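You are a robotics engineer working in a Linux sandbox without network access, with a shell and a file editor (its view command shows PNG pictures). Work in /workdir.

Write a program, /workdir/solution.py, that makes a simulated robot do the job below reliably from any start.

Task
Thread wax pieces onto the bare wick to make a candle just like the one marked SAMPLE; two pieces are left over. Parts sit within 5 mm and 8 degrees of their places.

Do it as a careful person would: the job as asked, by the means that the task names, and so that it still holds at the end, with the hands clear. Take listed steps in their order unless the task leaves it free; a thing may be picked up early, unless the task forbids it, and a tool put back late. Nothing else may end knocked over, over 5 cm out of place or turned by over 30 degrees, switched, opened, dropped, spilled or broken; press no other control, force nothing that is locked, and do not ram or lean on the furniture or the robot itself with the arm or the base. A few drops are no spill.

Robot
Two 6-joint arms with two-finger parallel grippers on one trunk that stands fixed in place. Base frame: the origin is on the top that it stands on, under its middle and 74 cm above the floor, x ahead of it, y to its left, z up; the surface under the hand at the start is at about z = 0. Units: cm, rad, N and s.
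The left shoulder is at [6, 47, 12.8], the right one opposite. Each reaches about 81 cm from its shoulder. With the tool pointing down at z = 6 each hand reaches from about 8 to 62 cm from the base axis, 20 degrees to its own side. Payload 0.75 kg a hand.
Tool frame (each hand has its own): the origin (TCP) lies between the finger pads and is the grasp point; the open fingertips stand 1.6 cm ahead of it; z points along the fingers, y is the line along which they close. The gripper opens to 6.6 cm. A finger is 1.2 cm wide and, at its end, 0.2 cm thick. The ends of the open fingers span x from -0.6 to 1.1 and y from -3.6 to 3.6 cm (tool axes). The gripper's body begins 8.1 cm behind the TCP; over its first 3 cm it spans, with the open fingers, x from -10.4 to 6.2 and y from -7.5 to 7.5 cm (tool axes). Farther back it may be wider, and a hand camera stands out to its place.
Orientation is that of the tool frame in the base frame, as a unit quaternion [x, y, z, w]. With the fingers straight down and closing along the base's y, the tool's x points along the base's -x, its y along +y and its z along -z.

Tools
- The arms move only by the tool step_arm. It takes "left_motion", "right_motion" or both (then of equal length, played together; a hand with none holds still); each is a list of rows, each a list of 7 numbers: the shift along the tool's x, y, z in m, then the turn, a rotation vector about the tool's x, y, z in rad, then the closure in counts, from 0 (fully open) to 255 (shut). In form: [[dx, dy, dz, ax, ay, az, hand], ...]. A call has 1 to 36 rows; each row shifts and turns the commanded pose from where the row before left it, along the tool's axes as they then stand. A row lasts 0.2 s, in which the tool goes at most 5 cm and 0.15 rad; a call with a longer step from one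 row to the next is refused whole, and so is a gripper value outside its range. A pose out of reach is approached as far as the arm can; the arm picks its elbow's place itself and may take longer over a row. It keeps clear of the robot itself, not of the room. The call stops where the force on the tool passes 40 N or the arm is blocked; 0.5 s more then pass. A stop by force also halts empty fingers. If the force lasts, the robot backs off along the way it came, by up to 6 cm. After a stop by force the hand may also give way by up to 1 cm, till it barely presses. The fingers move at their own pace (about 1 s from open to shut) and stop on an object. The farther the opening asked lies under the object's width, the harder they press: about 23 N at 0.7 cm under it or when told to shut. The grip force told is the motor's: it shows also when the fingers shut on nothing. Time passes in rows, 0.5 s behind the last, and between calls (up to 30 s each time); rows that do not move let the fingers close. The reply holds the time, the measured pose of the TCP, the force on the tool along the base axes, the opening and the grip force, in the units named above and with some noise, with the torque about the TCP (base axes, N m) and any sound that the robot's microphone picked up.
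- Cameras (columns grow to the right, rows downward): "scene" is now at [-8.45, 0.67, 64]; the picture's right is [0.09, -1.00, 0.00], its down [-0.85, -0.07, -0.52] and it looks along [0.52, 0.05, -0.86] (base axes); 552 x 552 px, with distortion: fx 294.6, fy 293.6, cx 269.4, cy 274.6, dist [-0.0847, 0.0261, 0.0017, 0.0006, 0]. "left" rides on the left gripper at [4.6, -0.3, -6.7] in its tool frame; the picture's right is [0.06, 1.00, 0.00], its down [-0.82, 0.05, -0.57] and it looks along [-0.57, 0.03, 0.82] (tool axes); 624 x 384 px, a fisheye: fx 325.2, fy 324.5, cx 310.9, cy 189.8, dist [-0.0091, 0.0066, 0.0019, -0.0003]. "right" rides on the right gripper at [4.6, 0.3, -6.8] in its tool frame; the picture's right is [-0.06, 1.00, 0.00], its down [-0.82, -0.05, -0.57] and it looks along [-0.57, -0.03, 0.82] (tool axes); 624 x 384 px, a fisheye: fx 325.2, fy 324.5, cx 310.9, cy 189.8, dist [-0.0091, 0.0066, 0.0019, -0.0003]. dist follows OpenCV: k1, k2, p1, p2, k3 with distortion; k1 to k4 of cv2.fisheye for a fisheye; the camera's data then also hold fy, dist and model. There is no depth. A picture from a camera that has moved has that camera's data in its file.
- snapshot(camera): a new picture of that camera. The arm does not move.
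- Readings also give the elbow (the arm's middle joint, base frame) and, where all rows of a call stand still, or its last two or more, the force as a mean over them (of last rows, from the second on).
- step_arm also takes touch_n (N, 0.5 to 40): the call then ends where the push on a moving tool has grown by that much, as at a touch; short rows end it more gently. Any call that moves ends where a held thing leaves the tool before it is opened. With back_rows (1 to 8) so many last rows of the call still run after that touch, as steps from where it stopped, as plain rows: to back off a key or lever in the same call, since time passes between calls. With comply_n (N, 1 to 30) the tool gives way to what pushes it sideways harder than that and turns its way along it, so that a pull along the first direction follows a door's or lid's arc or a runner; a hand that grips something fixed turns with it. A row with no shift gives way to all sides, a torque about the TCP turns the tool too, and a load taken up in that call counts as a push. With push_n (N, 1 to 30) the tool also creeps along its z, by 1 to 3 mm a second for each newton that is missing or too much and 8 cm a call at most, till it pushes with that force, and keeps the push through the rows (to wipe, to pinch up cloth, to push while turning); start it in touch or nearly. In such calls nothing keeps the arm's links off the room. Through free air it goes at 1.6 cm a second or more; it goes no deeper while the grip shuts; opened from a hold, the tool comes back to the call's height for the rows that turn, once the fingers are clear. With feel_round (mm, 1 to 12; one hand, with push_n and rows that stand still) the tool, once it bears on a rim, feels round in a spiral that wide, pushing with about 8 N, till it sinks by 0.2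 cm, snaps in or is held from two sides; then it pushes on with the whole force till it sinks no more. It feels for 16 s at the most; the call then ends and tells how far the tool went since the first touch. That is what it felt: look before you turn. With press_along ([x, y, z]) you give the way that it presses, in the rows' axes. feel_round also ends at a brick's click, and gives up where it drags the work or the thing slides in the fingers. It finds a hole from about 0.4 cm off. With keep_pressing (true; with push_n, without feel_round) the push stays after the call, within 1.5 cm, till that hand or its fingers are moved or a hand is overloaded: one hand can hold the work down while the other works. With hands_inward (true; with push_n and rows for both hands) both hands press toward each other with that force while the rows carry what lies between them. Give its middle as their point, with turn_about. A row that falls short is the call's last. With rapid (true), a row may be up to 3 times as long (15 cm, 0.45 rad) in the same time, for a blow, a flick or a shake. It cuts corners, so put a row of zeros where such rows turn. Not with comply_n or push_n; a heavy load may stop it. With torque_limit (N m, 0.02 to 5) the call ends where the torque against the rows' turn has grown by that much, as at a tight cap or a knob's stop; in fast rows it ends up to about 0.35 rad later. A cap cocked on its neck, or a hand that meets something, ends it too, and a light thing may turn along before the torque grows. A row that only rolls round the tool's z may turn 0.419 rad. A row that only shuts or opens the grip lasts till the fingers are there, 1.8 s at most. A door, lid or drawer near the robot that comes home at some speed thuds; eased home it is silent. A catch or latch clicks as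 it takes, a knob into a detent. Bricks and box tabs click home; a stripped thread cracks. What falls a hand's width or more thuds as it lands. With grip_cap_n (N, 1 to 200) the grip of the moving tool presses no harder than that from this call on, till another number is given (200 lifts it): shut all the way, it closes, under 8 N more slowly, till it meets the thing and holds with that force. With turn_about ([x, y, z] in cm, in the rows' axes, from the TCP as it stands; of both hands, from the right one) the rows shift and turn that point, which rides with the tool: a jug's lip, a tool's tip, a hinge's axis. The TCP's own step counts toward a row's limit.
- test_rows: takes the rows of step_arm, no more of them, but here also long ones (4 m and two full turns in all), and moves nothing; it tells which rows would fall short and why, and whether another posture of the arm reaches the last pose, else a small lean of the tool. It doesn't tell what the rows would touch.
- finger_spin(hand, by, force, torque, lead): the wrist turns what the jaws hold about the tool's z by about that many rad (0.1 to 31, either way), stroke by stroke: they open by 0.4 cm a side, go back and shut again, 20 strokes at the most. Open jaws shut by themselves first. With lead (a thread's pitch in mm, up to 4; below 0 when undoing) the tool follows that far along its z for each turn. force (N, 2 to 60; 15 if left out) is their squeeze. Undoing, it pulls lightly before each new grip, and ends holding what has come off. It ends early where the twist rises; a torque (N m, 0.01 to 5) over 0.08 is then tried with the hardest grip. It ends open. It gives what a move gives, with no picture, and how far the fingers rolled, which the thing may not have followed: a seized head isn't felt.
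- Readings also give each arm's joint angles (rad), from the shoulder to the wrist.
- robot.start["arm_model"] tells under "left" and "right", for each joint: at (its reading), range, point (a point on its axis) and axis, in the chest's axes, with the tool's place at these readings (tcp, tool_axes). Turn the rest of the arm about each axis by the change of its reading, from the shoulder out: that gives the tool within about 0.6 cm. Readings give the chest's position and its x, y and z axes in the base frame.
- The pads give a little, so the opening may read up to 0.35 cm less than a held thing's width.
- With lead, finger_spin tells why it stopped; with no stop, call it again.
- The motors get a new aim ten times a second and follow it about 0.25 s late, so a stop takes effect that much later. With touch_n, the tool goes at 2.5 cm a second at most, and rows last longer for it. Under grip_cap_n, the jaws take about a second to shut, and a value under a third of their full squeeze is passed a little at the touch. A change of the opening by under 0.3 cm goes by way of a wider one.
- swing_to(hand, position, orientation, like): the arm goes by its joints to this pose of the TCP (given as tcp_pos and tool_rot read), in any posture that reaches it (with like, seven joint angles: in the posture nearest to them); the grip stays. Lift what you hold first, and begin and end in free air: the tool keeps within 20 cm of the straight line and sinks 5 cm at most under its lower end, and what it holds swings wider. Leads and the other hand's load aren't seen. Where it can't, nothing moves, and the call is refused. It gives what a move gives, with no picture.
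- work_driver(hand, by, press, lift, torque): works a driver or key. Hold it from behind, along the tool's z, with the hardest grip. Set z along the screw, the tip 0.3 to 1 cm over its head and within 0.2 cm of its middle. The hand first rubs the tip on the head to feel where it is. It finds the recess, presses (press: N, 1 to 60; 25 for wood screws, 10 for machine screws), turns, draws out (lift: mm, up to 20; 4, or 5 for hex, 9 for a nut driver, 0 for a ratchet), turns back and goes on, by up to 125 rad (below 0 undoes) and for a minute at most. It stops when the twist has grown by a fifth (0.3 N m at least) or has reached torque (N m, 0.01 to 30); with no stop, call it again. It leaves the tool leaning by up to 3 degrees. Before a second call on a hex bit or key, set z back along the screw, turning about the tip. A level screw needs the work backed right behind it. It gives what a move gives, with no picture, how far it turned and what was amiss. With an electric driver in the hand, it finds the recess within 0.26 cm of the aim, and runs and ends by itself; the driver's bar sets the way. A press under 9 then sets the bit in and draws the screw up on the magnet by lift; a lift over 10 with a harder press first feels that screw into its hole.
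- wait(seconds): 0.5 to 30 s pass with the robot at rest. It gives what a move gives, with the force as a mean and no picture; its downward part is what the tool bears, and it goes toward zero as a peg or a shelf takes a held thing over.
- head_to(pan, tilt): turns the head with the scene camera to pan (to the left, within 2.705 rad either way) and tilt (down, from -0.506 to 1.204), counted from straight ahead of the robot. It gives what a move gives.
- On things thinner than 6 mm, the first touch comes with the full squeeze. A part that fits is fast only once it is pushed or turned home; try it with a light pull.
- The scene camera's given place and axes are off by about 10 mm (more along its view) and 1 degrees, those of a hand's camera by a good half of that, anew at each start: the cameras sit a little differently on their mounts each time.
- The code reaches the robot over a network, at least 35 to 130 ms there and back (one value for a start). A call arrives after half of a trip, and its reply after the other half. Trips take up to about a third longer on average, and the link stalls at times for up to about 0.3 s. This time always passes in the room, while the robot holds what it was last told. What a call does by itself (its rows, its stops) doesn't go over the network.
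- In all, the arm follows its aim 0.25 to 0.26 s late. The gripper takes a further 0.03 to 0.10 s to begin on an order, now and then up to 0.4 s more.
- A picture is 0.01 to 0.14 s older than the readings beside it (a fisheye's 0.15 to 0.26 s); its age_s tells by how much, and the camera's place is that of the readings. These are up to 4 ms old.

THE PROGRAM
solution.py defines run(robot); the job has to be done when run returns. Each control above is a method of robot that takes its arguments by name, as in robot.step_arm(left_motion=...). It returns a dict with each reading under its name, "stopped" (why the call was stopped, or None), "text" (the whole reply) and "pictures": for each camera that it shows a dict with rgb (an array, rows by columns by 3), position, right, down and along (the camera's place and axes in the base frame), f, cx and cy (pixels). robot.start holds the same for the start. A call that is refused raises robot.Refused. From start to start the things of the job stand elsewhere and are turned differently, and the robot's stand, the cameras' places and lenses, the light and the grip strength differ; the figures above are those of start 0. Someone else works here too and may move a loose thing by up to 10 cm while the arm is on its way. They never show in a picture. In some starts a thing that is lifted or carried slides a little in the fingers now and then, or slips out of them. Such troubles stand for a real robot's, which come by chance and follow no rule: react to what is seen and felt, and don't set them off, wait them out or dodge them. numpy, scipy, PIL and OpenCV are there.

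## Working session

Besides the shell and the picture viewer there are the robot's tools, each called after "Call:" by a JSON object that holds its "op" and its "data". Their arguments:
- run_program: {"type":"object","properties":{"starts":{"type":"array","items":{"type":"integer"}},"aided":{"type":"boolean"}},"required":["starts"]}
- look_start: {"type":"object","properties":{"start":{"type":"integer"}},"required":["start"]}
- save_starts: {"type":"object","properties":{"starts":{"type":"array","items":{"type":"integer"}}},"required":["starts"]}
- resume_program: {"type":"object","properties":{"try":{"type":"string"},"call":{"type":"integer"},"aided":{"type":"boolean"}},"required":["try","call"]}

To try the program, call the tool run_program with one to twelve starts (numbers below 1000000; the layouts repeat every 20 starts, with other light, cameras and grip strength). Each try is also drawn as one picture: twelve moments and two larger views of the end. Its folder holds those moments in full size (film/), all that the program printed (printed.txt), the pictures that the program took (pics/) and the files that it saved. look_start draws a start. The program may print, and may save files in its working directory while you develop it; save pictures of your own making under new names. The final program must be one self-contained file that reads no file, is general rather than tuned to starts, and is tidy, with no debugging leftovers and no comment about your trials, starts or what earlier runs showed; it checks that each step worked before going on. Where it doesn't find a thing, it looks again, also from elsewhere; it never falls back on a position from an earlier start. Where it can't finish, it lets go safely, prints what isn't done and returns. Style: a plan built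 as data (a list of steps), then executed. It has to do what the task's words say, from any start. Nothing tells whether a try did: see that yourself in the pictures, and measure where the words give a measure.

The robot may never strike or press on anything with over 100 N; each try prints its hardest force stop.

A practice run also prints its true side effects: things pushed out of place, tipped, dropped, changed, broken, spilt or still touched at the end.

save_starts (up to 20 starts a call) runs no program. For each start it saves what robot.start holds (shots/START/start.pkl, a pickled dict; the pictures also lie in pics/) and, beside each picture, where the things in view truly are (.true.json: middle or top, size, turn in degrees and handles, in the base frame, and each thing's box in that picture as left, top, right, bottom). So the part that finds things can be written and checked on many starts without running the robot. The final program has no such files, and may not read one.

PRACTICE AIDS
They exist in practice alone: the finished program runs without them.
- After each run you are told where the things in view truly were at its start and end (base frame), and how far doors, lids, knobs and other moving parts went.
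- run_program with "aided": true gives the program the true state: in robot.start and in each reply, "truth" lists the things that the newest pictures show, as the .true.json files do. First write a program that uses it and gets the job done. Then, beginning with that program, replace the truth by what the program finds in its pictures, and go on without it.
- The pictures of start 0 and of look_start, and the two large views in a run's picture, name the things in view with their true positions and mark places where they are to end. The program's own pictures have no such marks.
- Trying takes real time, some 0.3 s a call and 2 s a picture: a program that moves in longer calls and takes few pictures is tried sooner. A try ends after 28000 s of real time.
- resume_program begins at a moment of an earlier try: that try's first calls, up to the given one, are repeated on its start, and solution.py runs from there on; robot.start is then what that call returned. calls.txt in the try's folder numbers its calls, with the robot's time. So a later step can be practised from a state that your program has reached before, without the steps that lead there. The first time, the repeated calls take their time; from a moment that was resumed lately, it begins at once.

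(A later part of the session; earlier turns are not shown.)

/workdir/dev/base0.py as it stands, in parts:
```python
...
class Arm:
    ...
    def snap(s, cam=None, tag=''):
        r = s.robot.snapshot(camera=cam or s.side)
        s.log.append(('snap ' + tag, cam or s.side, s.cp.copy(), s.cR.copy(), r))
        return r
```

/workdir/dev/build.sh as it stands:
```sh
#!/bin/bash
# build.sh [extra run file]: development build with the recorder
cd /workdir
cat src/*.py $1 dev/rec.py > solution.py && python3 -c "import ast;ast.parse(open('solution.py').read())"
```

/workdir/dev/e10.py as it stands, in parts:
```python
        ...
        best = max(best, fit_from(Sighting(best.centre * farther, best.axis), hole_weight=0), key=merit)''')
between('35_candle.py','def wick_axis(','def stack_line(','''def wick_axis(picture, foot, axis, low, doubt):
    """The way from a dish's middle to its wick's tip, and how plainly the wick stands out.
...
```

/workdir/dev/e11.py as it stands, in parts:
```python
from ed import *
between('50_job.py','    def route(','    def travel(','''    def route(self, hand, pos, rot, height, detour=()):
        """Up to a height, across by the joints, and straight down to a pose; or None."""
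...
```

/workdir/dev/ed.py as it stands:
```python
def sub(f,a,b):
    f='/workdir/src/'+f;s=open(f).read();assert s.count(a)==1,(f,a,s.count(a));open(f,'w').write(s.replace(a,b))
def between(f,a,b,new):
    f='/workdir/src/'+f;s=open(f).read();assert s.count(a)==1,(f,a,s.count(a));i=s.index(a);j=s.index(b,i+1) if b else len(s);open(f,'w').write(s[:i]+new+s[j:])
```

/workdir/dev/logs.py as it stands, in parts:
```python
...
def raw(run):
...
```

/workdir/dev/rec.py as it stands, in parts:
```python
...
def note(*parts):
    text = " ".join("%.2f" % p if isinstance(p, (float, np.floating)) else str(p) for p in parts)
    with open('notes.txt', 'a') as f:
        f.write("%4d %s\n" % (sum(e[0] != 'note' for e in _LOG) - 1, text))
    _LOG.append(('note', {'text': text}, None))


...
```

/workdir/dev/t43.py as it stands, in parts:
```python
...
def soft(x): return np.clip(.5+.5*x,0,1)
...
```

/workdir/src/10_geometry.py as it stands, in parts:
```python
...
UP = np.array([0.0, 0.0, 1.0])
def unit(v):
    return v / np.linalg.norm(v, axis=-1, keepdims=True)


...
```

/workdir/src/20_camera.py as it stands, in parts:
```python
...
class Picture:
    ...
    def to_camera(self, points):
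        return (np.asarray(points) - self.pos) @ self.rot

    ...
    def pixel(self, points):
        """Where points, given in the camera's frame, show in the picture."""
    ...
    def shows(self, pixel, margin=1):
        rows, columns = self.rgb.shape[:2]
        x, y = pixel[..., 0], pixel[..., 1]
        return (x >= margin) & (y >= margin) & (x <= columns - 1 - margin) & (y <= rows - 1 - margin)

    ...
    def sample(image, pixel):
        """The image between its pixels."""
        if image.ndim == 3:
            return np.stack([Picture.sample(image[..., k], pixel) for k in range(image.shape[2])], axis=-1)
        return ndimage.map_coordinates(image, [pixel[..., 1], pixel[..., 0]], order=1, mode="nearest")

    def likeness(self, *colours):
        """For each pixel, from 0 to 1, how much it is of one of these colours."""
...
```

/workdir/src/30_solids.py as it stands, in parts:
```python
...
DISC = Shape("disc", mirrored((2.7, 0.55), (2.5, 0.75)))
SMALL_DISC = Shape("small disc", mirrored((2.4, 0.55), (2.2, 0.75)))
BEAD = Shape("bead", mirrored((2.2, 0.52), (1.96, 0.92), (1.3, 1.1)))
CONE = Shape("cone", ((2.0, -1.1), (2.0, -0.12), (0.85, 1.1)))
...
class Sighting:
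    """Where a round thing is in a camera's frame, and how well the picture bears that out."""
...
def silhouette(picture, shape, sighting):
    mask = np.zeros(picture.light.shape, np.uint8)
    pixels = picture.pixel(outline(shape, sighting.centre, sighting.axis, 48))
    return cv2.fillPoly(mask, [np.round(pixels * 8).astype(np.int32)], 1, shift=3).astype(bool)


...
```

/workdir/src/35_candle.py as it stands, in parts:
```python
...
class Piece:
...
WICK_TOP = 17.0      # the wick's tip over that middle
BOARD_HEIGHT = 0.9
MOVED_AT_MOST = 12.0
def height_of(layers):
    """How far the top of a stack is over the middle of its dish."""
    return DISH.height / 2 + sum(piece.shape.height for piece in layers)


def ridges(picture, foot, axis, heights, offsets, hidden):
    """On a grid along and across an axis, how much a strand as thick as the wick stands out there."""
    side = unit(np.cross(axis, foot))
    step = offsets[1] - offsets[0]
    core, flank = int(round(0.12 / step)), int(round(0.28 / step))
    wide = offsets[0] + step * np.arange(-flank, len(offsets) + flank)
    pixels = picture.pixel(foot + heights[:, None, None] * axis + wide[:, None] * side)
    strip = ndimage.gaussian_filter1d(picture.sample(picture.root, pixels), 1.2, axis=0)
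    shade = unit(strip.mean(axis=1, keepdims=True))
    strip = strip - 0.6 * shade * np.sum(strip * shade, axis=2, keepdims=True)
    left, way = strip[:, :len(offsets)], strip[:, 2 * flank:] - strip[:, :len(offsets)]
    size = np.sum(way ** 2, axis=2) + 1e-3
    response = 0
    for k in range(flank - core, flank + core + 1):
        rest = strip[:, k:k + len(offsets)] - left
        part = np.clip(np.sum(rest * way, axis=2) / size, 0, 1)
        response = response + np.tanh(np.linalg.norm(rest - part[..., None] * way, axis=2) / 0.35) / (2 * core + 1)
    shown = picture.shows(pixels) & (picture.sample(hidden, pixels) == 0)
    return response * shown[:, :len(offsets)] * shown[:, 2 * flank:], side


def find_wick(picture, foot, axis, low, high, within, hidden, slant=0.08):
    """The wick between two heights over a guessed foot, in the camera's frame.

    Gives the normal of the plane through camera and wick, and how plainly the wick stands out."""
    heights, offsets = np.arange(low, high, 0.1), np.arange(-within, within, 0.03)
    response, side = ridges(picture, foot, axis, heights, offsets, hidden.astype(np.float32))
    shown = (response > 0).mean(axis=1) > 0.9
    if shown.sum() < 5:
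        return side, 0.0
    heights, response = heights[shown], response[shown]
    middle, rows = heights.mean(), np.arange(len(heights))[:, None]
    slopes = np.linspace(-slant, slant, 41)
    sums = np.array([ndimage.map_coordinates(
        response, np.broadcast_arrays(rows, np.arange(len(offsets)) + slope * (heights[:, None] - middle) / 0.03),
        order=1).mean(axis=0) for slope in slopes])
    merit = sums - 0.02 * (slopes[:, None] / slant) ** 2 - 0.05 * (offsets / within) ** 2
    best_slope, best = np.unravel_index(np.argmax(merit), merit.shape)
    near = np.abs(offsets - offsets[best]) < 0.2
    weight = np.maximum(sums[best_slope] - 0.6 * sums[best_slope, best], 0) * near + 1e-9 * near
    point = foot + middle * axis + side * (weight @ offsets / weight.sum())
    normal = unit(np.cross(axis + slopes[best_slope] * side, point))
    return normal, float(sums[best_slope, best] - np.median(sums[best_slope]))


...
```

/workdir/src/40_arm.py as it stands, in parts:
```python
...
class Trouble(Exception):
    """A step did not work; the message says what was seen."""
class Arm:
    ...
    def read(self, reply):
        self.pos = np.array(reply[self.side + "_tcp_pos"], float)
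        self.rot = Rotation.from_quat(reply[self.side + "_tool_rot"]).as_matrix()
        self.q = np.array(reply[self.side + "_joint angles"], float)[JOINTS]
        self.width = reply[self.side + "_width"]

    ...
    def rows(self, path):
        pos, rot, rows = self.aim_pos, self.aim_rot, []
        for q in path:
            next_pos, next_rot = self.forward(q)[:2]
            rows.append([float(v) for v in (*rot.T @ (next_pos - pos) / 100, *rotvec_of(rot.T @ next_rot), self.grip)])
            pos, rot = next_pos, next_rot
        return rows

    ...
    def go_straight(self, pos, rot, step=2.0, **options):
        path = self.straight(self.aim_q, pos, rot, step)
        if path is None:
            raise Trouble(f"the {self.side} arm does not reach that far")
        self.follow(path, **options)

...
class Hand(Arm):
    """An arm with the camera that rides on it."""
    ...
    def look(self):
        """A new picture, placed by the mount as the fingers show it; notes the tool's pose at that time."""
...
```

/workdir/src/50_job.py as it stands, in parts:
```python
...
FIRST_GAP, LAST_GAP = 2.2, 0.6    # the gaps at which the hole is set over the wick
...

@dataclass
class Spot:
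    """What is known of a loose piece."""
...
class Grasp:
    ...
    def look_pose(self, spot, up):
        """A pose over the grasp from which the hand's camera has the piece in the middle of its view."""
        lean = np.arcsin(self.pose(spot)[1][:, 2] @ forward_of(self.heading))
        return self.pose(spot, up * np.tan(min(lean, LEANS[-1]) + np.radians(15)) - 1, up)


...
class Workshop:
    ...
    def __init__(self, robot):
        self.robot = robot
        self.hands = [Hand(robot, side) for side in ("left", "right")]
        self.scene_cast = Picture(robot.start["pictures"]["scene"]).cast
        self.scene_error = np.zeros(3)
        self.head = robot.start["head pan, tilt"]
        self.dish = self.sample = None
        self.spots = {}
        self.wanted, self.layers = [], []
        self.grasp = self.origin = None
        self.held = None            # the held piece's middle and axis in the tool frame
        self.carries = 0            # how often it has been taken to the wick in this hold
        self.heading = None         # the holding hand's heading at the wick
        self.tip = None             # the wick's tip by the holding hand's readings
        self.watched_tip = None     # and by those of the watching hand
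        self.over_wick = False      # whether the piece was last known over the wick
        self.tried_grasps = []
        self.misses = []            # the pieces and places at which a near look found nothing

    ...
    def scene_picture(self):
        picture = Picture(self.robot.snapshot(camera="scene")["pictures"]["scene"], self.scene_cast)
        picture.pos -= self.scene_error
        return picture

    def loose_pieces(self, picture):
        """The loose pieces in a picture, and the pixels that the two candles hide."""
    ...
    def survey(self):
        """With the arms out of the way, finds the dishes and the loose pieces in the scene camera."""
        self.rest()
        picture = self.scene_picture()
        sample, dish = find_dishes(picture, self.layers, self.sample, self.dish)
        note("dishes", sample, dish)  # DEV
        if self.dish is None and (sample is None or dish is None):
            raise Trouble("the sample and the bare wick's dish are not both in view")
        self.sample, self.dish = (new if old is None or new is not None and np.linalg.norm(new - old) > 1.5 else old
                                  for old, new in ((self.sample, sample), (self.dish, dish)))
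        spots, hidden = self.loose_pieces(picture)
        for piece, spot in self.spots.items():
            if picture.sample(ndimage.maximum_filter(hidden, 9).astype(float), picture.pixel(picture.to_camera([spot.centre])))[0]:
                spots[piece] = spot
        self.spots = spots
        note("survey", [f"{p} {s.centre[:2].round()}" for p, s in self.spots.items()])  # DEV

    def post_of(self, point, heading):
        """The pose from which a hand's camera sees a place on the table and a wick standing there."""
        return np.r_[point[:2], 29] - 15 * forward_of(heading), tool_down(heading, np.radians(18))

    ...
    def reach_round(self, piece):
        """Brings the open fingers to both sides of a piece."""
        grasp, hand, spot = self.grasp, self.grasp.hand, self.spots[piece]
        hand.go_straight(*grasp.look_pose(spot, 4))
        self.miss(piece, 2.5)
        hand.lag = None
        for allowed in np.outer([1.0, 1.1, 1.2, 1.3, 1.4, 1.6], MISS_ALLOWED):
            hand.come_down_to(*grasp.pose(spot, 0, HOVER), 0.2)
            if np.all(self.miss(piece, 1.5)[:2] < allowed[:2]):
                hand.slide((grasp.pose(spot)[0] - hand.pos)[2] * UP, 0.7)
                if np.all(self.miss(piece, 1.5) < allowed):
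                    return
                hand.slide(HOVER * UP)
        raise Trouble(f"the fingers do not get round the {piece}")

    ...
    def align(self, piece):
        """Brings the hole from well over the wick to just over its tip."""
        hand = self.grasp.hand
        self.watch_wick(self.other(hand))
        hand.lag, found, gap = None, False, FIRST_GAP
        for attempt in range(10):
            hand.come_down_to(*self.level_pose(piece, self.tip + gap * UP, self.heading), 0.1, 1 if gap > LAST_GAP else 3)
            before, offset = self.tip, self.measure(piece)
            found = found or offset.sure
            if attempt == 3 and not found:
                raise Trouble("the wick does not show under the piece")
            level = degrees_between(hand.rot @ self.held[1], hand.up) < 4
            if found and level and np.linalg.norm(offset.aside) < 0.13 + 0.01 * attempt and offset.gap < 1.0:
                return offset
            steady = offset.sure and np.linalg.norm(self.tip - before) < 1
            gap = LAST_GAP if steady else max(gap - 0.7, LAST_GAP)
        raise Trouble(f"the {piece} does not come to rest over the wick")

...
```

```bash
cd /workdir/dev; cp -r ../src ../src_old4; python3 - <<'E'
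from ed import *
between('35_candle.py','def ridges(','def find_wick(','''def ridges(picture, foot, axis, heights, offsets, hidden):
    """On a grid along and across an axis, how plainly both edges of a strand as thick as the wick show there."""
    side = unit(np.cross(axis, foot))
    step = offsets[1] - offsets[0]
    half = int(round(WICK_RADIUS / step))
    wide = offsets[0] + step * np.arange(-half, len(offsets) + half)
    pixels = picture.pixel(foot + heights[:, None, None] * axis + wide[:, None] * side)
    strip = ndimage.gaussian_filter1d(picture.sample(picture.root, pixels), 1.2, axis=0)
    pitch = np.linalg.norm(pixels[:, -1] - pixels[:, 0], axis=1) / len(wide)
    slope, shade = ndimage.gaussian_filter1d(strip, 1.0, axis=1, order=1) / pitch[:, None, None], unit(strip)
    slope -= 0.8 * shade * np.sum(slope * shade, axis=2, keepdims=True)
    shown = picture.shows(pixels) & (picture.sample(hidden, pixels) == 0)
    edges = np.tanh(np.linalg.norm(slope, axis=2) / 0.1) * shown
    return edges[:, :len(offsets)] * edges[:, 2 * half:], side


''')
sub('35_candle.py','BOARD_HEIGHT = 0.9','WICK_RADIUS = 0.15\nBOARD_HEIGHT = 0.9')
E
cat > ev_watch.py <<'E'
from logs import *; import lib,re
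from lib import *
old={}
for f in sorted(glob.glob('/workdir/src_old4/*.py')): exec(compile(open(f).read(),f,'exec'),old)
from multiprocessing import Pool
ORDER=[Piece(c,s) for c,s in (('blue',DISC),('white',BEAD),('pink',DISC),('yellow',BEAD),('green',DISC),('purple',BEAD),('orange',SMALL_DISC),('red',CONE))]
vec=lambda t:[np.array(v.split(),float) for v in re.findall(r'\[([^\]]*)\]',t)]
def one(run):
    cv2.setNumThreads(1)
    try: log=raw(run)
    except Exception: return []
    start=log[0][2]
    class R:
        def __init__(s): s.start=start
        def snapshot(s,camera): return {'pictures':{camera:s.pic}}
    r=R();H={c:Hand(r,c) for c in ('left','right')};out=[];n=0;k=0
    for name,kw,rep in log[1:]:
        if name!='note':
            n+=1
            if name=='snapshot' and kw['camera']!='scene': snap=(kw['camera'],rep['pictures'][kw['camera']])
            continue
        t=kw['text']
        if t.startswith('== carry'): k=[i for i,p in enumerate(ORDER) if t.endswith(str(p))][0]
        if t.startswith('  dish ') or t.startswith('  measure'):
            h=H[snap[0]];h.grip=255;r.pic=snap[1];P=h.look();low=height_of(ORDER[:k])+0.3
            if t.startswith('  dish '): foot,up=vec(t);up=unit(up)
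            f,a=P.to_camera(foot),up@P.rot;hid=np.zeros(P.light.shape,bool)
            if t.startswith('  dish '): args=(P,f,a,low,WICK_TOP-0.8,1.6,hid)
            else:
                rough=vec(t)[0];sh=ORDER[k].shape
                hid=silhouette(P,sh,Sighting(P.to_camera(foot+17*up+rough+sh.height/2*up),a));args=(P,f,a,low,WICK_TOP-0.2,0.6,hid,0.005)
            (n0,p0),(n1,p1)=old['find_wick'](*args),find_wick(*args);tip=f+17*a
            out.append((run,n,t.startswith('  dish '),k,p0,p1,n0@tip,n1@tip))
    return out
runs=[d.split('/')[-1] for pat in sys.argv[1:] for d in sorted(glob.glob('/workdir/runs/%s_start*'%pat))]
with Pool(2) as p: D=sum(p.map(one,runs),[])
for kind in (True,False):
    S=[d for d in D if d[2]==kind];A=np.array([d[3:] for d in S],float)
    print('dish' if kind else 'measure',len(S),'plain old',np.percentile(A[:,1],[0,1,5,50]),'new',np.percentile(A[:,2],[0,1,5,50]),'diff',np.percentile(abs(A[:,3]-A[:,4]),[50,90,99,100]),'abs old/new',np.percentile(abs(A[:,3]),[50,90,99]),np.percentile(abs(A[:,4]),[50,90,99]))
    for i in np.argsort(-abs(A[:,3]-A[:,4]))[:6]: print('  ',S[i][:2],A[i])
    for i in np.argsort(A[:,2])[:6]: print('  low',S[i][:2],A[i])
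E
time python3 ev_watch.py 019 020
```

```text
dish 343 plain old [0.48 0.58 0.64 0.77] new [0.47 0.48 0.54 0.73] diff [0.02 0.07 0.19 0.27] abs old/new [0.03 0.09 0.12] [0.04 0.1  0.2 ]
   ('020_start116', 45) [ 0.    0.71  0.76 -0.07  0.2 ]
   ('019_start103', 7) [0.   0.67 0.65 0.   0.23]
   ('019_start103', 9) [ 0.    0.71  0.72 -0.09  0.14]
   ('020_start116', 7) [ 0.    0.76  0.78 -0.    0.2 ]
   ('019_start115', 7) [0.   0.77 0.79 0.02 0.2 ]
   ('020_start101', 7) [ 0.    0.66  0.66 -0.01  0.17]
  low ('020_start112', 235) [4.   0.61 0.47 0.02 0.01]
  low ('019_start113', 322) [ 7.    0.72  0.47  0.02 -0.01]
  low ('020_start120', 173) [3.   0.53 0.47 0.09 0.07]
  low ('020_start106', 235) [5.   0.57 0.48 0.11 0.14]
  low ('020_start120', 251) [ 5.    0.61  0.48  0.01 -0.  ]
  low ('020_start122', 381) [ 7.    0.66  0.49 -0.02 -0.02]
measure 856 plain old [0.   0.28 0.37 0.53] new [0.   0.13 0.22 0.4 ] diff [0.01 0.04 0.07 0.17] abs old/new [0.02 0.08 0.14] [0.03 0.08 0.15]
   ('020_start101', 391) [ 7.    0.4   0.15  0.15 -0.02]
   ('019_start108', 339) [ 7.    0.39  0.19 -0.1   0.01]
   ('019_start115', 268) [ 6.    0.35  0.37 -0.17 -0.07]
   ('019_start113', 101) [1.   0.52 0.45 0.07 0.16]
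   ('019_start113', 98) [1.   0.5  0.43 0.05 0.13]
   ('020_start116', 194) [ 3.    0.39  0.37 -0.02  0.06]
  low ('019_start111', 343) [ 7.  0.  0. -0. -0.]
  low ('020_start117', 333) [ 7.  0.  0. -0. -0.]
  low ('019_start107', 315) [7. 0. 0. 0. 0.]
  low ('019_start104', 371) [7. 0. 0. 0. 0.]
  low ('020_start105', 312) [7.   0.23 0.06 0.09 0.04]
  low ('019_start113', 334) [7.   0.41 0.08 0.07 0.  ]
real	0m31.109s
user	0m58.072s
sys	0m1.094s
```

```bash
cd /workdir/dev; python3 - <<'E'
from ed import *
between('35_candle.py','def ridges(','def find_wick(','''def ridges(picture, foot, axis, heights, offsets, hidden):
    """On a grid along and across an axis, how much a strand as thick as the wick stands out there.

    From afar it counts as a line unlike both its flanks, from near as a pair of edges."""
    side = unit(np.cross(axis, foot))
    step, count = offsets[1] - offsets[0], len(offsets)
    core, edge, flank = (int(round(width / step)) for width in (0.12, 0.15, 0.28))
    wide = offsets[0] + step * np.arange(-flank, count + flank)
    pixels = picture.pixel(foot + heights[:, None, None] * axis + wide[:, None] * side)
    strip = ndimage.gaussian_filter1d(picture.sample(picture.root, pixels), 1.2, axis=0)

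    def shifted(rows, by):
        return rows[:, flank + by:flank + by + count]

    def unshaded(colours, shade, part):
        return colours - part * shade * np.sum(colours * shade, axis=2, keepdims=True)

    slope = unshaded(ndimage.gaussian_filter1d(strip, 1.0, axis=1, order=1), unit(strip), 0.8)
    edges = np.tanh(np.linalg.norm(slope, axis=2) / 0.1)
    strip = unshaded(strip, unit(strip.mean(axis=1, keepdims=True)), 0.6)
    left, way = shifted(strip, -flank), shifted(strip, flank) - shifted(strip, -flank)
    size = np.sum(way ** 2, axis=2) + 1e-3
    line = 0
    for by in range(-core, core + 1):
        rest = shifted(strip, by) - left
        part = np.clip(np.sum(rest * way, axis=2) / size, 0, 1)
        line = line + np.tanh(np.linalg.norm(rest - part[..., None] * way, axis=2) / 0.35) / (2 * core + 1)
    near = soft((np.linalg.norm(pixels[:, flank + edge] - pixels[:, flank - edge], axis=1)[:, None] - 7.5) / 1.2)
    response = (1 - 0.8 * near) * line + 0.8 * near * shifted(edges, -edge) * shifted(edges, edge)
    shown = picture.shows(pixels) & (picture.sample(hidden, pixels) == 0)
    return response * shifted(shown, -flank) * shifted(shown, flank), side


''')
sub('35_candle.py','WICK_RADIUS = 0.15\n','')
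E
python3 ev_watch.py 020 | grep -v '^  '; python3 t49.py | tail -4
```

```text
dish 180 plain old [0.53 0.57 0.61 0.76] new [0.53 0.57 0.61 0.76] diff [0. 0. 0. 0.] abs old/new [0.03 0.09 0.12] [0.03 0.09 0.12]
measure 461 plain old [0.   0.28 0.35 0.51] new [0.   0.28 0.35 0.51] diff [0. 0. 0. 0.] abs old/new [0.02 0.07 0.14] [0.02 0.07 0.14]
54 [17.5  -3.42 18.  ] [ 0.   -0.03  1.  ] [-0.59  0.81  0.02] 0.7838598820255896 0.04106296597318296
58 [17.57 -2.91 18.35] [ 0.01 -0.02  1.  ] [-0.54  0.84  0.03] 0.7271721980887519 0.47768659217292575
62 [17.57 -3.44 17.93] [ 0.01 -0.03  1.  ] [-0.59  0.81  0.03] 0.8218003965503129 0.015128781181531534
67 [17.51 -2.87 18.32] [ 0.01 -0.03  1.  ] [-0.56  0.83 -0.  ] 0.74457693536859 0.3902547547321101
```

```bash
cd /workdir/dev; python3 - <<'E'
from ed import *
sub('50_job.py','''            gap = LAST_GAP if steady else max(gap - 0.7, LAST_GAP)
''','''            if steady and attempt > 1:
                self.tip = (self.tip + before) / 2
            gap = LAST_GAP if steady else max(gap - 0.7, LAST_GAP)
''')
sub('50_job.py','''        self.dish = self.sample = None
''','''        self.dish = self.sample = None
        self.plates = []            # for each dish, the points of it that showed white at the last survey
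''')
sub('50_job.py','''        spots, hidden = self.loose_pieces(picture)
        for piece, spot in self.spots.items():''','''        self.plates = [white_points(picture, foot) for foot in (self.sample, self.dish)]
        spots, hidden = self.loose_pieces(picture)
        for piece, spot in self.spots.items():''')
sub('50_job.py','''    def post_of(self, point, heading):''','''    def check_dishes(self):
        """Makes sure that no bare table shows where the dishes stood, since a hand might come down on a moved one."""
        picture = self.scene_picture()
        warmth = picture.chroma[..., 0] - picture.chroma[..., 1]
        bare = soft((warmth - 0.46) / 0.04) * soft((picture.light - 60) / 10)
        for points in self.plates:
            note("  plates", len(points), picture.sample(bare, picture.pixel(picture.to_camera(points))).sum())  # DEV
            if picture.sample(bare, picture.pixel(picture.to_camera(points))).sum() > 0.15 * len(points) + 10:
                raise Trouble("a dish has been moved")

    def post_of(self, point, heading):''')
sub('50_job.py','''@dataclass
class Spot:''','''def white_points(picture, foot):
    """The points of a dish's plate that show white."""
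    points = np.mgrid[-5:5.1:0.5, -5:5.1:0.5, 0:1].reshape(3, -1).T
    points = points[np.linalg.norm(points, axis=1) < 5] + foot + height_of([]) * UP
    return points[picture.sample(picture.likeness("white"), picture.pixel(picture.to_camera(points))) > 0.8]


@dataclass
class Spot:''')
sub('50_job.py','''        hand.go_straight(*grasp.look_pose(spot, 4))
''','''        self.check_dishes()
        hand.go_straight(*grasp.look_pose(spot, 4), 1.0)
''')
E
./build.sh
```

```text
(no output)
```

Call:
{"op": "run_program", "data": {"starts": [120,123,124,125,126,127,128,129,130,131,132,133]}}

```text
start 120: the program ran to its end; ended at 566 s after 363 calls; force stops 0; side effects: none; picture: runs/021_start120/film.png
truly, at the start (base frame, cm): wick dish middle [29.4, 5.2, 8.9], turned -70.0 degrees; blue wax disc middle [10.4, 2.3, 0.8], turned 93.0 degrees; white wax bead middle [29.8, 32.2, 2.0], turned -168.0 degrees; pink wax disc middle [43.9, 35.1, 0.8], turned -52.0 degrees; yellow wax bead middle [35.3, -34.9, 1.1], turned 77.0 degrees; green wax disc middle [11.4, 28.7, 0.8], turned 158.0 degrees; purple wax bead middle [26.2, -34.1, 1.1], turned -161.0 degrees; orange wax disc middle [31.3, -9.1, 1.7], turned 10.0 degrees; red wax cone middle [23.6, 42.1, 1.1], turned 152.0 degrees; white wax disc middle [30.5, 19.0, 1.7], turned -96.0 degrees; wax board middle [24.8, 26.1, 0.5], turned -96.0 degrees; sample candle middle [48.0, -8.0, 8.9], turned -72.0 degrees; colour board middle [26.5, -16.0, 0.5], turned -90.0 degrees; green wax bead middle [20.1, -22.4, 2.0], turned -90.0 degrees
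truly, at the end (base frame, cm): wick dish middle [29.4, 5.1, 8.9], turned -70.0 degrees; blue wax disc middle [29.2, 5.1, 2.5], turned 39.0 degrees; white wax bead middle [29.3, 5.0, 4.4], turned 116.0 degrees; pink wax disc middle [29.4, 5.0, 6.2], turned -123.0 degrees; yellow wax bead middle [29.4, 5.1, 8.1], turned -174.0 degrees; green wax disc middle [29.4, 5.0, 9.9], turned -85.0 degrees; purple wax bead middle [29.2, 5.1, 11.8], turned -55.0 degrees; orange wax disc middle [29.4, 5.2, 13.6], turned 72.0 degrees; red wax cone middle [29.4, 5.1, 15.5], turned -146.0 degrees; wax board middle [24.8, 26.1, 0.5], turned -96.0 degrees; green wax bead middle [20.1, -22.4, 2.0], turned -90.0 degrees; white wax disc middle [30.5, 19.0, 1.7], turned -96.0 degrees; colour board middle [26.5, -16.0, 0.5], turned -90.0 degrees; sample candle middle [48.0, -8.0, 8.9], turned -72.0 degrees
reach_round: the blue disc is not where it was
The candle matches the sample.

start 123: the program ran to its end; ended at 579 s after 370 calls; force stops 0; side effects: none; picture: runs/021_start123/film.png
truly, at the start (base frame, cm): wick dish middle [31.1, -6.1, 8.9], turned 57.0 degrees; blue wax disc middle [9.7, -24.8, 0.8], turned 54.0 degrees; white wax bead middle [44.0, -2.3, 1.1], turned -120.0 degrees; pink wax disc middle [48.0, 18.5, 0.8], turned 122.0 degrees; yellow wax bead middle [17.9, -7.7, 1.1], turned -97.0 degrees; green wax disc middle [5.6, 21.2, 0.8], turned 39.0 degrees; purple wax bead middle [28.3, -19.2, 2.0], turned 154.0 degrees; orange wax disc middle [9.2, 1.5, 0.8], turned 79.0 degrees; red wax cone middle [5.2, 30.0, 1.1], turned 180.0 degrees; white wax disc middle [32.4, 8.9, 1.7], turned -91.0 degrees; sample candle middle [49.8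, -21.0, 8.9], turned -106.0 degrees; wax board middle [26.1, 15.4, 0.5], turned -91.0 degrees; colour board middle [25.6, -26.6, 0.5], turned -94.0 degrees; green wax bead middle [18.7, -32.6, 2.0], turned -94.0 degrees
truly, at the end (base frame, cm): wick dish middle [31.0, -6.1, 8.9], turned 57.0 degrees; blue wax disc middle [31.0, -6.0, 2.5], turned 93.0 degrees; white wax bead middle [31.0, -5.9, 4.4], turned -136.0 degrees; pink wax disc middle [31.0, -5.9, 6.2], turned 101.0 degrees; yellow wax bead middle [31.0, -6.0, 8.1], turned -92.0 degrees; green wax disc middle [31.0, -6.0, 9.9], turned 143.0 degrees; purple wax bead middle [31.1, -6.0, 11.8], turned -153.0 degrees; orange wax disc middle [31.1, -6.0, 13.6], turned 175.0 degrees; red wax cone middle [31.1, -6.1, 15.5], turned -31.0 degrees; green wax bead middle [18.7, -32.6, 2.0], turned -94.0 degrees; colour board middle [25.5, -26.6, 0.5], turned -94.0 degrees; sample candle middle [49.8, -21.0, 8.9], turned -106.0 degrees; wax board middle [26.1, 15.4, 0.5], turned -91.0 degrees; white wax disc middle [32.4, 8.9, 1.7], turned -91.0 degrees
reach_round: the green disc is not where it was
The candle matches the sample.

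start 124: the program ran to its end; ended at 560 s after 357 calls; force stops 0; side effects: none; picture: runs/021_start124/film.png
truly, at the start (base frame, cm): wick dish middle [32.3, 1.0, 8.9], turned -44.0 degrees; blue wax disc middle [49.3, 14.6, 0.8], turned 162.0 degrees; white wax bead middle [34.9, -13.8, 2.0], turned -37.0 degrees; pink wax disc middle [24.0, 16.3, 1.7], turned 106.0 degrees; yellow wax bead middle [16.8, 4.8, 1.1], turned -87.0 degrees; green wax disc middle [40.0, 32.0, 1.4], turned 79.0 degrees; purple wax bead middle [31.2, -24.3, 2.0], turned 3.0 degrees; orange wax disc middle [46.1, -32.2, 0.8], turned 68.0 degrees; red wax cone middle [13.9, 21.9, 1.1], turned -1.0 degrees; colour board middle [30.8, -20.2, 0.5], turned -88.0 degrees; white wax disc middle [37.9, 14.6, 1.7], turned -90.0 degrees; green wax bead middle [24.7, -26.9, 2.0], turned -88.0 degrees; sample candle middle [54.6, -17.3, 8.9], turned -122.0 degrees; wax board middle [31.5, 21.0, 0.5], turned -90.0 degrees
truly, at the end (base frame, cm): wick dish middle [32.2, 0.9, 8.9], turned -44.0 degrees; blue wax disc middle [32.2, 0.8, 2.5], turned 141.0 degrees; white wax bead middle [32.3, 0.9, 4.4], turned 6.0 degrees; pink wax disc middle [32.3, 0.8, 6.2], turned 151.0 degrees; yellow wax bead middle [32.3, 0.9, 8.1], turned -118.0 degrees; green wax disc middle [32.2, 1.0, 9.9], turned 106.0 degrees; purple wax bead middle [32.2, 0.9, 11.8], turned 74.0 degrees; orange wax disc middle [32.4, 0.9, 13.6], turned 137.0 degrees; red wax cone middle [32.3, 0.9, 15.5], turned 57.0 degrees; green wax bead middle [24.7, -26.9, 2.0], turned -88.0 degrees; wax board middle [31.5, 21.0, 0.5], turned -90.0 degrees; colour board middle [30.8, -20.2, 0.5], turned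 -88.0 degrees; white wax disc middle [37.9, 14.6, 1.7], turned -90.0 degrees; sample candle middle [54.6, -17.3, 8.9], turned -122.0 degrees
check_candle: the candle reads pink disc, yellow bead, green disc, purple bead, orange small disc, red cone
The candle matches the sample.

start 125: the program ran to its end; ended at 590 s after 358 calls; force stops 0; side effects: none; picture: runs/021_start125/film.png
truly, at the start (base frame, cm): wick dish middle [24.1, 5.0, 8.9], turned -87.0 degrees; blue wax disc middle [37.9, 3.9, 0.8], turned -63.0 degrees; white wax bead middle [25.5, 17.2, 2.0], turned -90.0 degrees; pink wax disc middle [26.0, 42.7, 0.8], turned -46.0 degrees; yellow wax bead middle [15.2, -11.8, 1.6], turned -53.0 degrees; green wax disc middle [17.6, 24.3, 1.7], turned -29.0 degrees; purple wax bead middle [42.8, -24.6, 1.1], turned 74.0 degrees; orange wax disc middle [22.0, -34.7, 0.8], turned -38.0 degrees; red wax cone middle [42.7, 18.1, 1.1], turned -2.0 degrees; colour board middle [26.5, -16.0, 0.5], turned -90.0 degrees; sample candle middle [51.0, -0.2, 8.9], turned -66.0 degrees; white wax disc middle [32.9, 19.6, 1.7], turned -90.0 degrees; green wax bead middle [20.1, -22.4, 2.0], turned -90.0 degrees; wax board middle [26.5, 26.0, 0.5], turned -90.0 degrees
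truly, at the end (base frame, cm): wick dish middle [24.1, 5.0, 8.9], turned -87.0 degrees; blue wax disc middle [24.2, 4.9, 2.5], turned -50.0 degrees; white wax bead middle [24.2, 5.0, 4.4], turned -137.0 degrees; pink wax disc middle [24.2, 4.9, 6.2], turned -27.0 degrees; yellow wax bead middle [24.2, 4.9, 8.1], turned -135.0 degrees; green wax disc middle [24.2, 4.9, 9.9], turned 12.0 degrees; purple wax bead middle [24.2, 5.0, 11.8], turned 154.0 degrees; orange wax disc middle [24.2, 4.9, 13.6], turned 104.0 degrees; red wax cone middle [24.3, 4.9, 15.5], turned -60.0 degrees; wax board middle [26.5, 26.0, 0.5], turned -90.0 degrees; white wax disc middle [32.9, 19.6, 1.7], turned -90.0 degrees; green wax bead middle [20.1, -22.4, 2.0], turned -90.0 degrees; colour board middle [26.5, -16.0, 0.5], turned -90.0 degrees
The candle matches the sample.

start 126: the program ran to its end; ended at 533 s after 348 calls; force stops 0; side effects: none; picture: runs/021_start126/film.png
truly, at the start (base frame, cm): wick dish middle [23.2, -0.1, 8.9], turned -119.0 degrees; blue wax disc middle [36.4, 8.4, 0.8], turned -75.0 degrees; white wax bead middle [9.1, 4.8, 1.1], turned 150.0 degrees; pink wax disc middle [29.9, 30.1, 1.7], turned -38.0 degrees; yellow wax bead middle [26.2, -36.9, 1.1], turned -174.0 degrees; green wax disc middle [3.8, 25.8, 0.8], turned -131.0 degrees; purple wax bead middle [30.6, -26.9, 2.0], turned -175.0 degrees; orange wax disc middle [6.9, -14.4, 0.8], turned 166.0 degrees; red wax cone middle [12.2, -2.8, 1.1], turned 2.0 degrees; green wax bead middle [15.1, -27.4, 2.0], turned -90.0 degrees; colour board middle [21.5, -21.0, 0.5], turned -90.0 degrees; sample candle middle [44.1, -18.6, 8.9], turned -90.0 degrees; wax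 board middle [21.5, 21.0, 0.5], turned -90.0 degrees; white wax disc middle [27.9, 14.6, 1.7], turned -90.0 degrees
truly, at the end (base frame, cm): wick dish middle [23.2, -0.1, 8.9], turned -119.0 degrees; blue wax disc middle [23.2, 0.0, 2.5], turned -62.0 degrees; white wax bead middle [23.1, -0.1, 4.4], turned -163.0 degrees; pink wax disc middle [23.2, 0.0, 6.2], turned -134.0 degrees; yellow wax bead middle [23.2, -0.1, 8.1], turned 157.0 degrees; green wax disc middle [23.1, 0.0, 9.9], turned -11.0 degrees; purple wax bead middle [23.2, 0.0, 11.8], turned 165.0 degrees; orange wax disc middle [23.2, 0.0, 13.6], turned 100.0 degrees; red wax cone middle [23.2, 0.0, 15.5], turned -8.0 degrees; green wax bead middle [15.1, -27.4, 2.0], turned -90.0 degrees; sample candle middle [44.1, -18.6, 8.9], turned -90.0 degrees; colour board middle [21.5, -21.0, 0.5], turned -90.0 degrees; wax board middle [21.5, 21.0, 0.5], turned -90.0 degrees; white wax disc middle [27.9, 14.6, 1.7], turned -90.0 degrees
The candle matches the sample.

start 127: the program ran to its end; ended at 580 s after 370 calls; force stops 0; side effects: none; picture: runs/021_start127/film.png
truly, at the start (base frame, cm): wick dish middle [27.5, 3.6, 8.9], turned -92.0 degrees; blue wax disc middle [10.6, -5.5, 0.8], turned -104.0 degrees; white wax bead middle [9.3, 25.5, 1.1], turned -168.0 degrees; pink wax disc middle [36.6, 31.0, 1.7], turned -175.0 degrees; yellow wax bead middle [36.1, -14.7, 2.0], turned 175.0 degrees; green wax disc middle [23.6, 34.6, 1.7], turned 25.0 degrees; purple wax bead middle [27.7, -23.6, 2.0], turned -105.0 degrees; orange wax disc middle [44.2, -20.3, 0.8], turned -63.0 degrees; red wax cone middle [11.9, 12.2, 1.1], turned 153.0 degrees; colour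 board middle [26.5, -16.0, 0.5], turned -90.0 degrees; white wax disc middle [34.5, 20.2, 1.7], turned -86.0 degrees; green wax bead middle [20.1, -22.4, 2.0], turned -90.0 degrees; sample candle middle [49.0, 0.4, 8.9], turned -110.0 degrees; wax board middle [27.6, 26.1, 0.5], turned -86.0 degrees
truly, at the end (base frame, cm): wick dish middle [27.5, 3.5, 8.9], turned -92.0 degrees; blue wax disc middle [27.5, 3.4, 2.5], turned -121.0 degrees; white wax bead middle [27.6, 3.6, 4.4], turned -92.0 degrees; pink wax disc middle [27.5, 3.6, 6.2], turned -166.0 degrees; yellow wax bead middle [27.5, 3.6, 8.1], turned -130.0 degrees; green wax disc middle [27.5, 3.6, 9.9], turned 72.0 degrees; purple wax bead middle [27.5, 3.6, 11.8], turned -18.0 degrees; orange wax disc middle [27.5, 3.5, 13.6], turned -5.0 degrees; red wax cone middle [27.6, 3.5, 15.5], turned -143.0 degrees; wax board middle [27.6, 26.1, 0.5], turned -86.0 degrees; white wax disc middle [34.5, 20.2, 1.7], turned -86.0 degrees; green wax bead middle [20.1, -22.4, 2.0], turned -90.0 degrees; colour board middle [26.5, -16.0, 0.5], turned -90.0 degrees
The candle matches the sample.

start 128: the program ran to its end; ended at 543 s after 333 calls; force stops 0; side effects: none; picture: runs/021_start128/film.png
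truly, at the start (base frame, cm): wick dish middle [28.7, 4.5, 8.9], turned -5.0 degrees; blue wax disc middle [18.2, 16.5, 1.7], turned 54.0 degrees; white wax bead middle [4.8, 28.3, 1.1], turned 147.0 degrees; pink wax disc middle [14.7, 29.3, 1.3], turned -174.0 degrees; yellow wax bead middle [31.9, -5.2, 1.7], turned -8.0 degrees; green wax disc middle [29.3, 41.6, 0.8], turned -177.0 degrees; purple wax bead middle [26.5, -26.6, 2.0], turned 178.0 degrees; orange wax disc middle [16.7, 5.3, 0.8], turned -91.0 degrees; red wax cone middle [42.4, 12.3, 1.1], turned 140.0 degrees; sample candle middle [49.9, -0.2, 8.9], turned -86.0 degrees; colour board middle [24.2, -16.9, 0.5], turned -84.0 degrees; white wax disc middle [32.9, 19.6, 1.7], turned -90.0 degrees; wax board middle [26.5, 26.0, 0.5], turned -90.0 degrees; green wax bead middle [18.5, -23.9, 2.0], turned -84.0 degrees
truly, at the end (base frame, cm): wick dish middle [28.7, 4.5, 8.9], turned -5.0 degrees; blue wax disc middle [28.8, 4.5, 2.5], turned 120.0 degrees; white wax bead middle [28.6, 4.4, 4.4], turned 88.0 degrees; pink wax disc middle [28.6, 4.4, 6.2], turned 114.0 degrees; yellow wax bead middle [28.6, 4.4, 8.1], turned -13.0 degrees; green wax disc middle [28.6, 4.4, 9.9], turned -164.0 degrees; purple wax bead middle [28.6, 4.4, 11.8], turned -97.0 degrees; orange wax disc middle [28.6, 4.4, 13.6], turned -102.0 degrees; red wax cone middle [28.6, 4.4, 15.5], turned 136.0 degrees; wax board middle [26.5, 26.0, 0.5], turned -90.0 degrees; green wax bead middle [18.5, -24.0, 2.0], turned -84.0 degrees; white wax disc middle [32.9, 19.6, 1.7], turned -90.0 degrees; colour board middle [24.2, -16.9, 0.5], turned -84.0 degrees
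The candle matches the sample.

start 129: the program ran to its end; ended at 626 s after 385 calls; force stops 0; side effects: none; picture: runs/021_start129/film.png
truly, at the start (base frame, cm): wick dish middle [29.8, -1.4, 8.9], turned -112.0 degrees; blue wax disc middle [28.4, 14.3, 1.7], turned 173.0 degrees; white wax bead middle [15.2, 28.9, 1.1], turned 102.0 degrees; pink wax disc middle [48.3, 15.8, 0.8], turned 65.0 degrees; yellow wax bead middle [35.7, -24.6, 2.0], turned 147.0 degrees; green wax disc middle [7.4, 20.5, 0.8], turned -147.0 degrees; purple wax bead middle [27.0, -36.9, 1.1], turned 51.0 degrees; orange wax disc middle [42.8, -20.8, 1.3], turned 2.0 degrees; red wax cone middle [15.3, 0.6, 1.1], turned 105.0 degrees; colour board middle [31.5, -21.0, 0.5], turned -90.0 degrees; green wax bead middle [25.1, -27.4, 2.0], turned -90.0 degrees; white wax disc middle [37.9, 14.6, 1.7], turned -90.0 degrees; wax board middle [31.5, 21.0, 0.5], turned -90.0 degrees; sample candle middle [56.0, -15.0, 8.9], turned -96.0 degrees
truly, at the end (base frame, cm): wick dish middle [29.8, -1.4, 8.9], turned -112.0 degrees; blue wax disc middle [29.8, -1.4, 2.5], turned 134.0 degrees; white wax bead middle [29.9, -1.3, 4.4], turned -144.0 degrees; pink wax disc middle [29.8, -1.3, 6.2], turned 37.0 degrees; yellow wax bead middle [29.9, -1.4, 8.1], turned -141.0 degrees; green wax disc middle [29.8, -1.5, 9.9], turned -76.0 degrees; purple wax bead middle [30.0, -1.3, 11.8], turned -51.0 degrees; orange wax disc middle [29.9, -1.4, 13.6], turned 56.0 degrees; red wax cone middle [29.9, -1.3, 15.5], turned 151.0 degrees; green wax bead middle [25.1, -27.4, 2.0], turned -90.0 degrees; colour board middle [31.5, -21.0, 0.5], turned -90.0 degrees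; wax board middle [31.5, 21.0, 0.5], turned -90.0 degrees; white wax disc middle [37.9, 14.6, 1.7], turned -90.0 degrees; sample candle middle [56.0, -15.0, 8.9], turned -96.0 degrees
reach_round: the purple bead is not where it was
The candle matches the sample.

start 130: the program ran to its end; ended at 540 s after 337 calls; force stops 0; side effects: none; picture: runs/021_start130/film.png
truly, at the start (base frame, cm): wick dish middle [17.9, -2.6, 8.9], turned -166.0 degrees; blue wax disc middle [31.5, -5.5, 0.8], turned -10.0 degrees; white wax bead middle [35.1, 23.9, 2.0], turned 55.0 degrees; pink wax disc middle [9.8, 18.4, 0.8], turned -33.0 degrees; yellow wax bead middle [38.1, -15.9, 1.7], turned 34.0 degrees; green wax disc middle [23.1, 35.0, 0.8], turned 152.0 degrees; purple wax bead middle [10.5, -22.8, 1.1], turned 156.0 degrees; orange wax disc middle [31.2, -42.8, 0.8], turned -78.0 degrees; red wax cone middle [40.5, -3.6, 1.1], turned -154.0 degrees; white wax disc middle [34.8, 9.8, 1.7], turned -93.0 degrees; wax board middle [28.7, 16.5, 0.5], turned -93.0 degrees; colour board middle [27.2, -24.9, 0.5], turned -90.0 degrees; green wax bead middle [20.7, -31.3, 2.0], turned -90.0 degrees; sample candle middle [50.2, -18.9, 8.9], turned -105.0 degrees
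truly, at the end (base frame, cm): wick dish middle [18.0, -2.6, 8.9], turned -167.0 degrees; blue wax disc middle [18.0, -2.5, 2.5], turned -28.0 degrees; white wax bead middle [17.8, -2.6, 4.4], turned 55.0 degrees; pink wax disc middle [17.8, -2.6, 6.2], turned 17.0 degrees; yellow wax bead middle [18.0, -2.5, 8.1], turned 85.0 degrees; green wax disc middle [17.9, -2.5, 9.9], turned -163.0 degrees; purple wax bead middle [17.9, -2.5, 11.8], turned -162.0 degrees; orange wax disc middle [17.9, -2.5, 13.6], turned 34.0 degrees; red wax cone middle [17.9, -2.5, 15.5], turned -129.0 degrees; green wax bead middle [20.7, -31.3, 2.0], turned -90.0 degrees; colour board middle [27.2, -24.9, 0.5], turned -90.0 degrees; sample candle middle [50.2, -18.9, 8.9], turned -105.0 degrees; wax board middle [28.7, 16.5, 0.5], turned -93.0 degrees; white wax disc middle [34.8, 9.8, 1.7], turned -93.0 degrees
The candle matches the sample.

start 131: the program ran to its end; ended at 572 s after 357 calls; force stops 0; side effects: none; picture: runs/021_start131/film.png
truly, at the start (base frame, cm): wick dish middle [27.1, 4.0, 8.9], turned -9.0 degrees; blue wax disc middle [13.6, 5.8, 0.8], turned -5.0 degrees; white wax bead middle [40.9, 18.2, 1.1], turned -94.0 degrees; pink wax disc middle [29.5, 33.3, 1.7], turned -36.0 degrees; yellow wax bead middle [29.9, -26.9, 1.7], turned 47.0 degrees; green wax disc middle [18.1, 34.1, 1.7], turned -56.0 degrees; purple wax bead middle [18.7, -15.4, 2.0], turned -30.0 degrees; orange wax disc middle [7.4, -11.5, 0.8], turned 11.0 degrees; red wax cone middle [10.9, 17.6, 1.1], turned 153.0 degrees; white wax disc middle [33.1, 17.8, 1.7], turned -90.0 degrees; colour board middle [26.5, -16.0, 0.5], turned -90.0 degrees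; green wax bead middle [20.1, -22.4, 2.0], turned -90.0 degrees; wax board middle [26.7, 24.2, 0.5], turned -90.0 degrees; sample candle middle [50.1, -5.0, 8.9], turned -98.0 degrees
truly, at the end (base frame, cm): wick dish middle [27.1, 4.0, 8.9], turned -9.0 degrees; blue wax disc middle [27.0, 3.9, 2.5], turned 38.0 degrees; white wax bead middle [27.1, 3.8, 4.4], turned -97.0 degrees; pink wax disc middle [27.1, 3.8, 6.2], turned -119.0 degrees; yellow wax bead middle [27.0, 4.0, 8.1], turned 46.0 degrees; green wax disc middle [27.0, 3.9, 9.9], turned 136.0 degrees; purple wax bead middle [27.1, 3.9, 11.8], turned -56.0 degrees; orange wax disc middle [27.1, 3.9, 13.6], turned -54.0 degrees; red wax cone middle [27.1, 3.9, 15.5], turned 126.0 degrees; wax board middle [26.7, 24.2, 0.5], turned -90.0 degrees; green wax bead middle [20.1, -22.4, 2.0], turned -90.0 degrees; white wax disc middle [33.1, 17.8, 1.7], turned -90.0 degrees; colour board middle [26.5, -16.0, 0.5], turned -90.0 degrees
reach_round: the white bead is not where it was
The candle matches the sample.

start 132: the program ran to its end; ended at 600 s after 367 calls; force stops 0; side effects: none; picture: runs/021_start132/film.png
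truly, at the start (base frame, cm): wick dish middle [24.2, 0.7, 8.9], turned 36.0 degrees; blue wax disc middle [42.9, -28.6, 0.8], turned -178.0 degrees; white wax bead middle [10.7, 11.3, 1.7], turned 142.0 degrees; pink wax disc middle [-4.1, 24.7, 0.8], turned 28.0 degrees; yellow wax bead middle [30.7, -22.4, 2.0], turned 69.0 degrees; green wax disc middle [27.7, 22.3, 1.7], turned -54.0 degrees; purple wax bead middle [23.5, -15.1, 2.0], turned -179.0 degrees; orange wax disc middle [-1.1, -11.3, 0.8], turned -37.0 degrees; red wax cone middle [39.4, 6.7, 1.1], turned -10.0 degrees; white wax disc middle [27.9, 14.6, 1.7], turned -90.0 degrees; sample candle middle [43.7, -7.5, 8.9], turned -76.0 degrees; wax board middle [21.5, 21.0, 0.5], turned -90.0 degrees; colour board middle [21.5, -21.0, 0.5], turned -90.0 degrees; green wax bead middle [15.1, -27.4, 2.0], turned -90.0 degrees
truly, at the end (base frame, cm): wick dish middle [24.2, 0.7, 8.9], turned 36.0 degrees; blue wax disc middle [24.2, 0.6, 2.5], turned -107.0 degrees; white wax bead middle [24.3, 0.6, 4.4], turned -109.0 degrees; pink wax disc middle [24.2, 0.6, 6.2], turned 119.0 degrees; yellow wax bead middle [24.3, 0.7, 8.1], turned 17.0 degrees; green wax disc middle [24.2, 0.6, 9.9], turned -28.0 degrees; purple wax bead middle [24.2, 0.7, 11.8], turned -126.0 degrees; orange wax disc middle [24.2, 0.7, 13.6], turned -28.0 degrees; red wax cone middle [24.2, 0.7, 15.5], turned -7.0 degrees; green wax bead middle [15.1, -27.4, 2.0], turned -90.0 degrees; colour board middle [21.5, -21.0, 0.5], turned -90.0 degrees; wax board middle [21.6, 21.1, 0.5], turned -90.0 degrees; white wax disc middle [27.9, 14.6, 1.7], turned -90.0 degrees; sample candle middle [43.7, -7.5, 8.9], turned -76.0 degrees
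reach_round: the yellow bead is not where it was
The candle matches the sample.

start 133: the program ran to its end; ended at 615 s after 378 calls; force stops 0; side effects: none; picture: runs/021_start133/film.png
truly, at the start (base frame, cm): wick dish middle [22.7, -4.6, 8.9], turned -161.0 degrees; blue wax disc middle [40.7, -42.4, 0.8], turned 149.0 degrees; white wax bead middle [8.6, -16.9, 1.1], turned 176.0 degrees; pink wax disc middle [15.6, 26.7, 1.4], turned 132.0 degrees; yellow wax bead middle [32.3, -27.8, 2.0], turned -164.0 degrees; green wax disc middle [15.4, 9.7, 1.4], turned 69.0 degrees; purple wax bead middle [15.7, -22.0, 1.7], turned 28.0 degrees; orange wax disc middle [36.1, -4.0, 0.8], turned 94.0 degrees; red wax cone middle [1.5, 13.7, 1.1], turned 160.0 degrees; green wax bead middle [20.1, -32.4, 2.0], turned -90.0 degrees; colour board middle [26.5, -26.0, 0.5], turned -90.0 degrees; wax board middle [26.5, 16.0, 0.5], turned -90.0 degrees; sample candle middle [50.4, -16.5, 8.9], turned -107.0 degrees; white wax disc middle [32.9, 9.6, 1.7], turned -90.0 degrees
truly, at the end (base frame, cm): wick dish middle [22.8, -4.6, 8.9], turned -162.0 degrees; blue wax disc middle [22.8, -4.6, 2.5], turned -102.0 degrees; white wax bead middle [22.8, -4.5, 4.4], turned -147.0 degrees; pink wax disc middle [22.8, -4.5, 6.2], turned -85.0 degrees; yellow wax bead middle [22.9, -4.5, 8.1], turned -97.0 degrees; green wax disc middle [22.9, -4.5, 9.9], turned -167.0 degrees; purple wax bead middle [22.9, -4.6, 11.8], turned 73.0 degrees; orange wax disc middle [22.9, -4.7, 13.6], turned 44.0 degrees; red wax cone middle [22.8, -4.6, 15.5], turned -130.0 degrees; green wax bead middle [20.1, -32.4, 2.0], turned -90.0 degrees; colour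 board middle [26.5, -26.0, 0.5], turned -90.0 degrees; wax board middle [26.5, 16.0, 0.5], turned -90.0 degrees; sample candle middle [50.4, -16.5, 8.9], turned -107.0 degrees; white wax disc middle [32.9, 9.6, 1.7], turned -90.0 degrees
reach_round: the yellow bead is not where it was
reach_round: the orange small disc has moved
The candle matches the sample.
```

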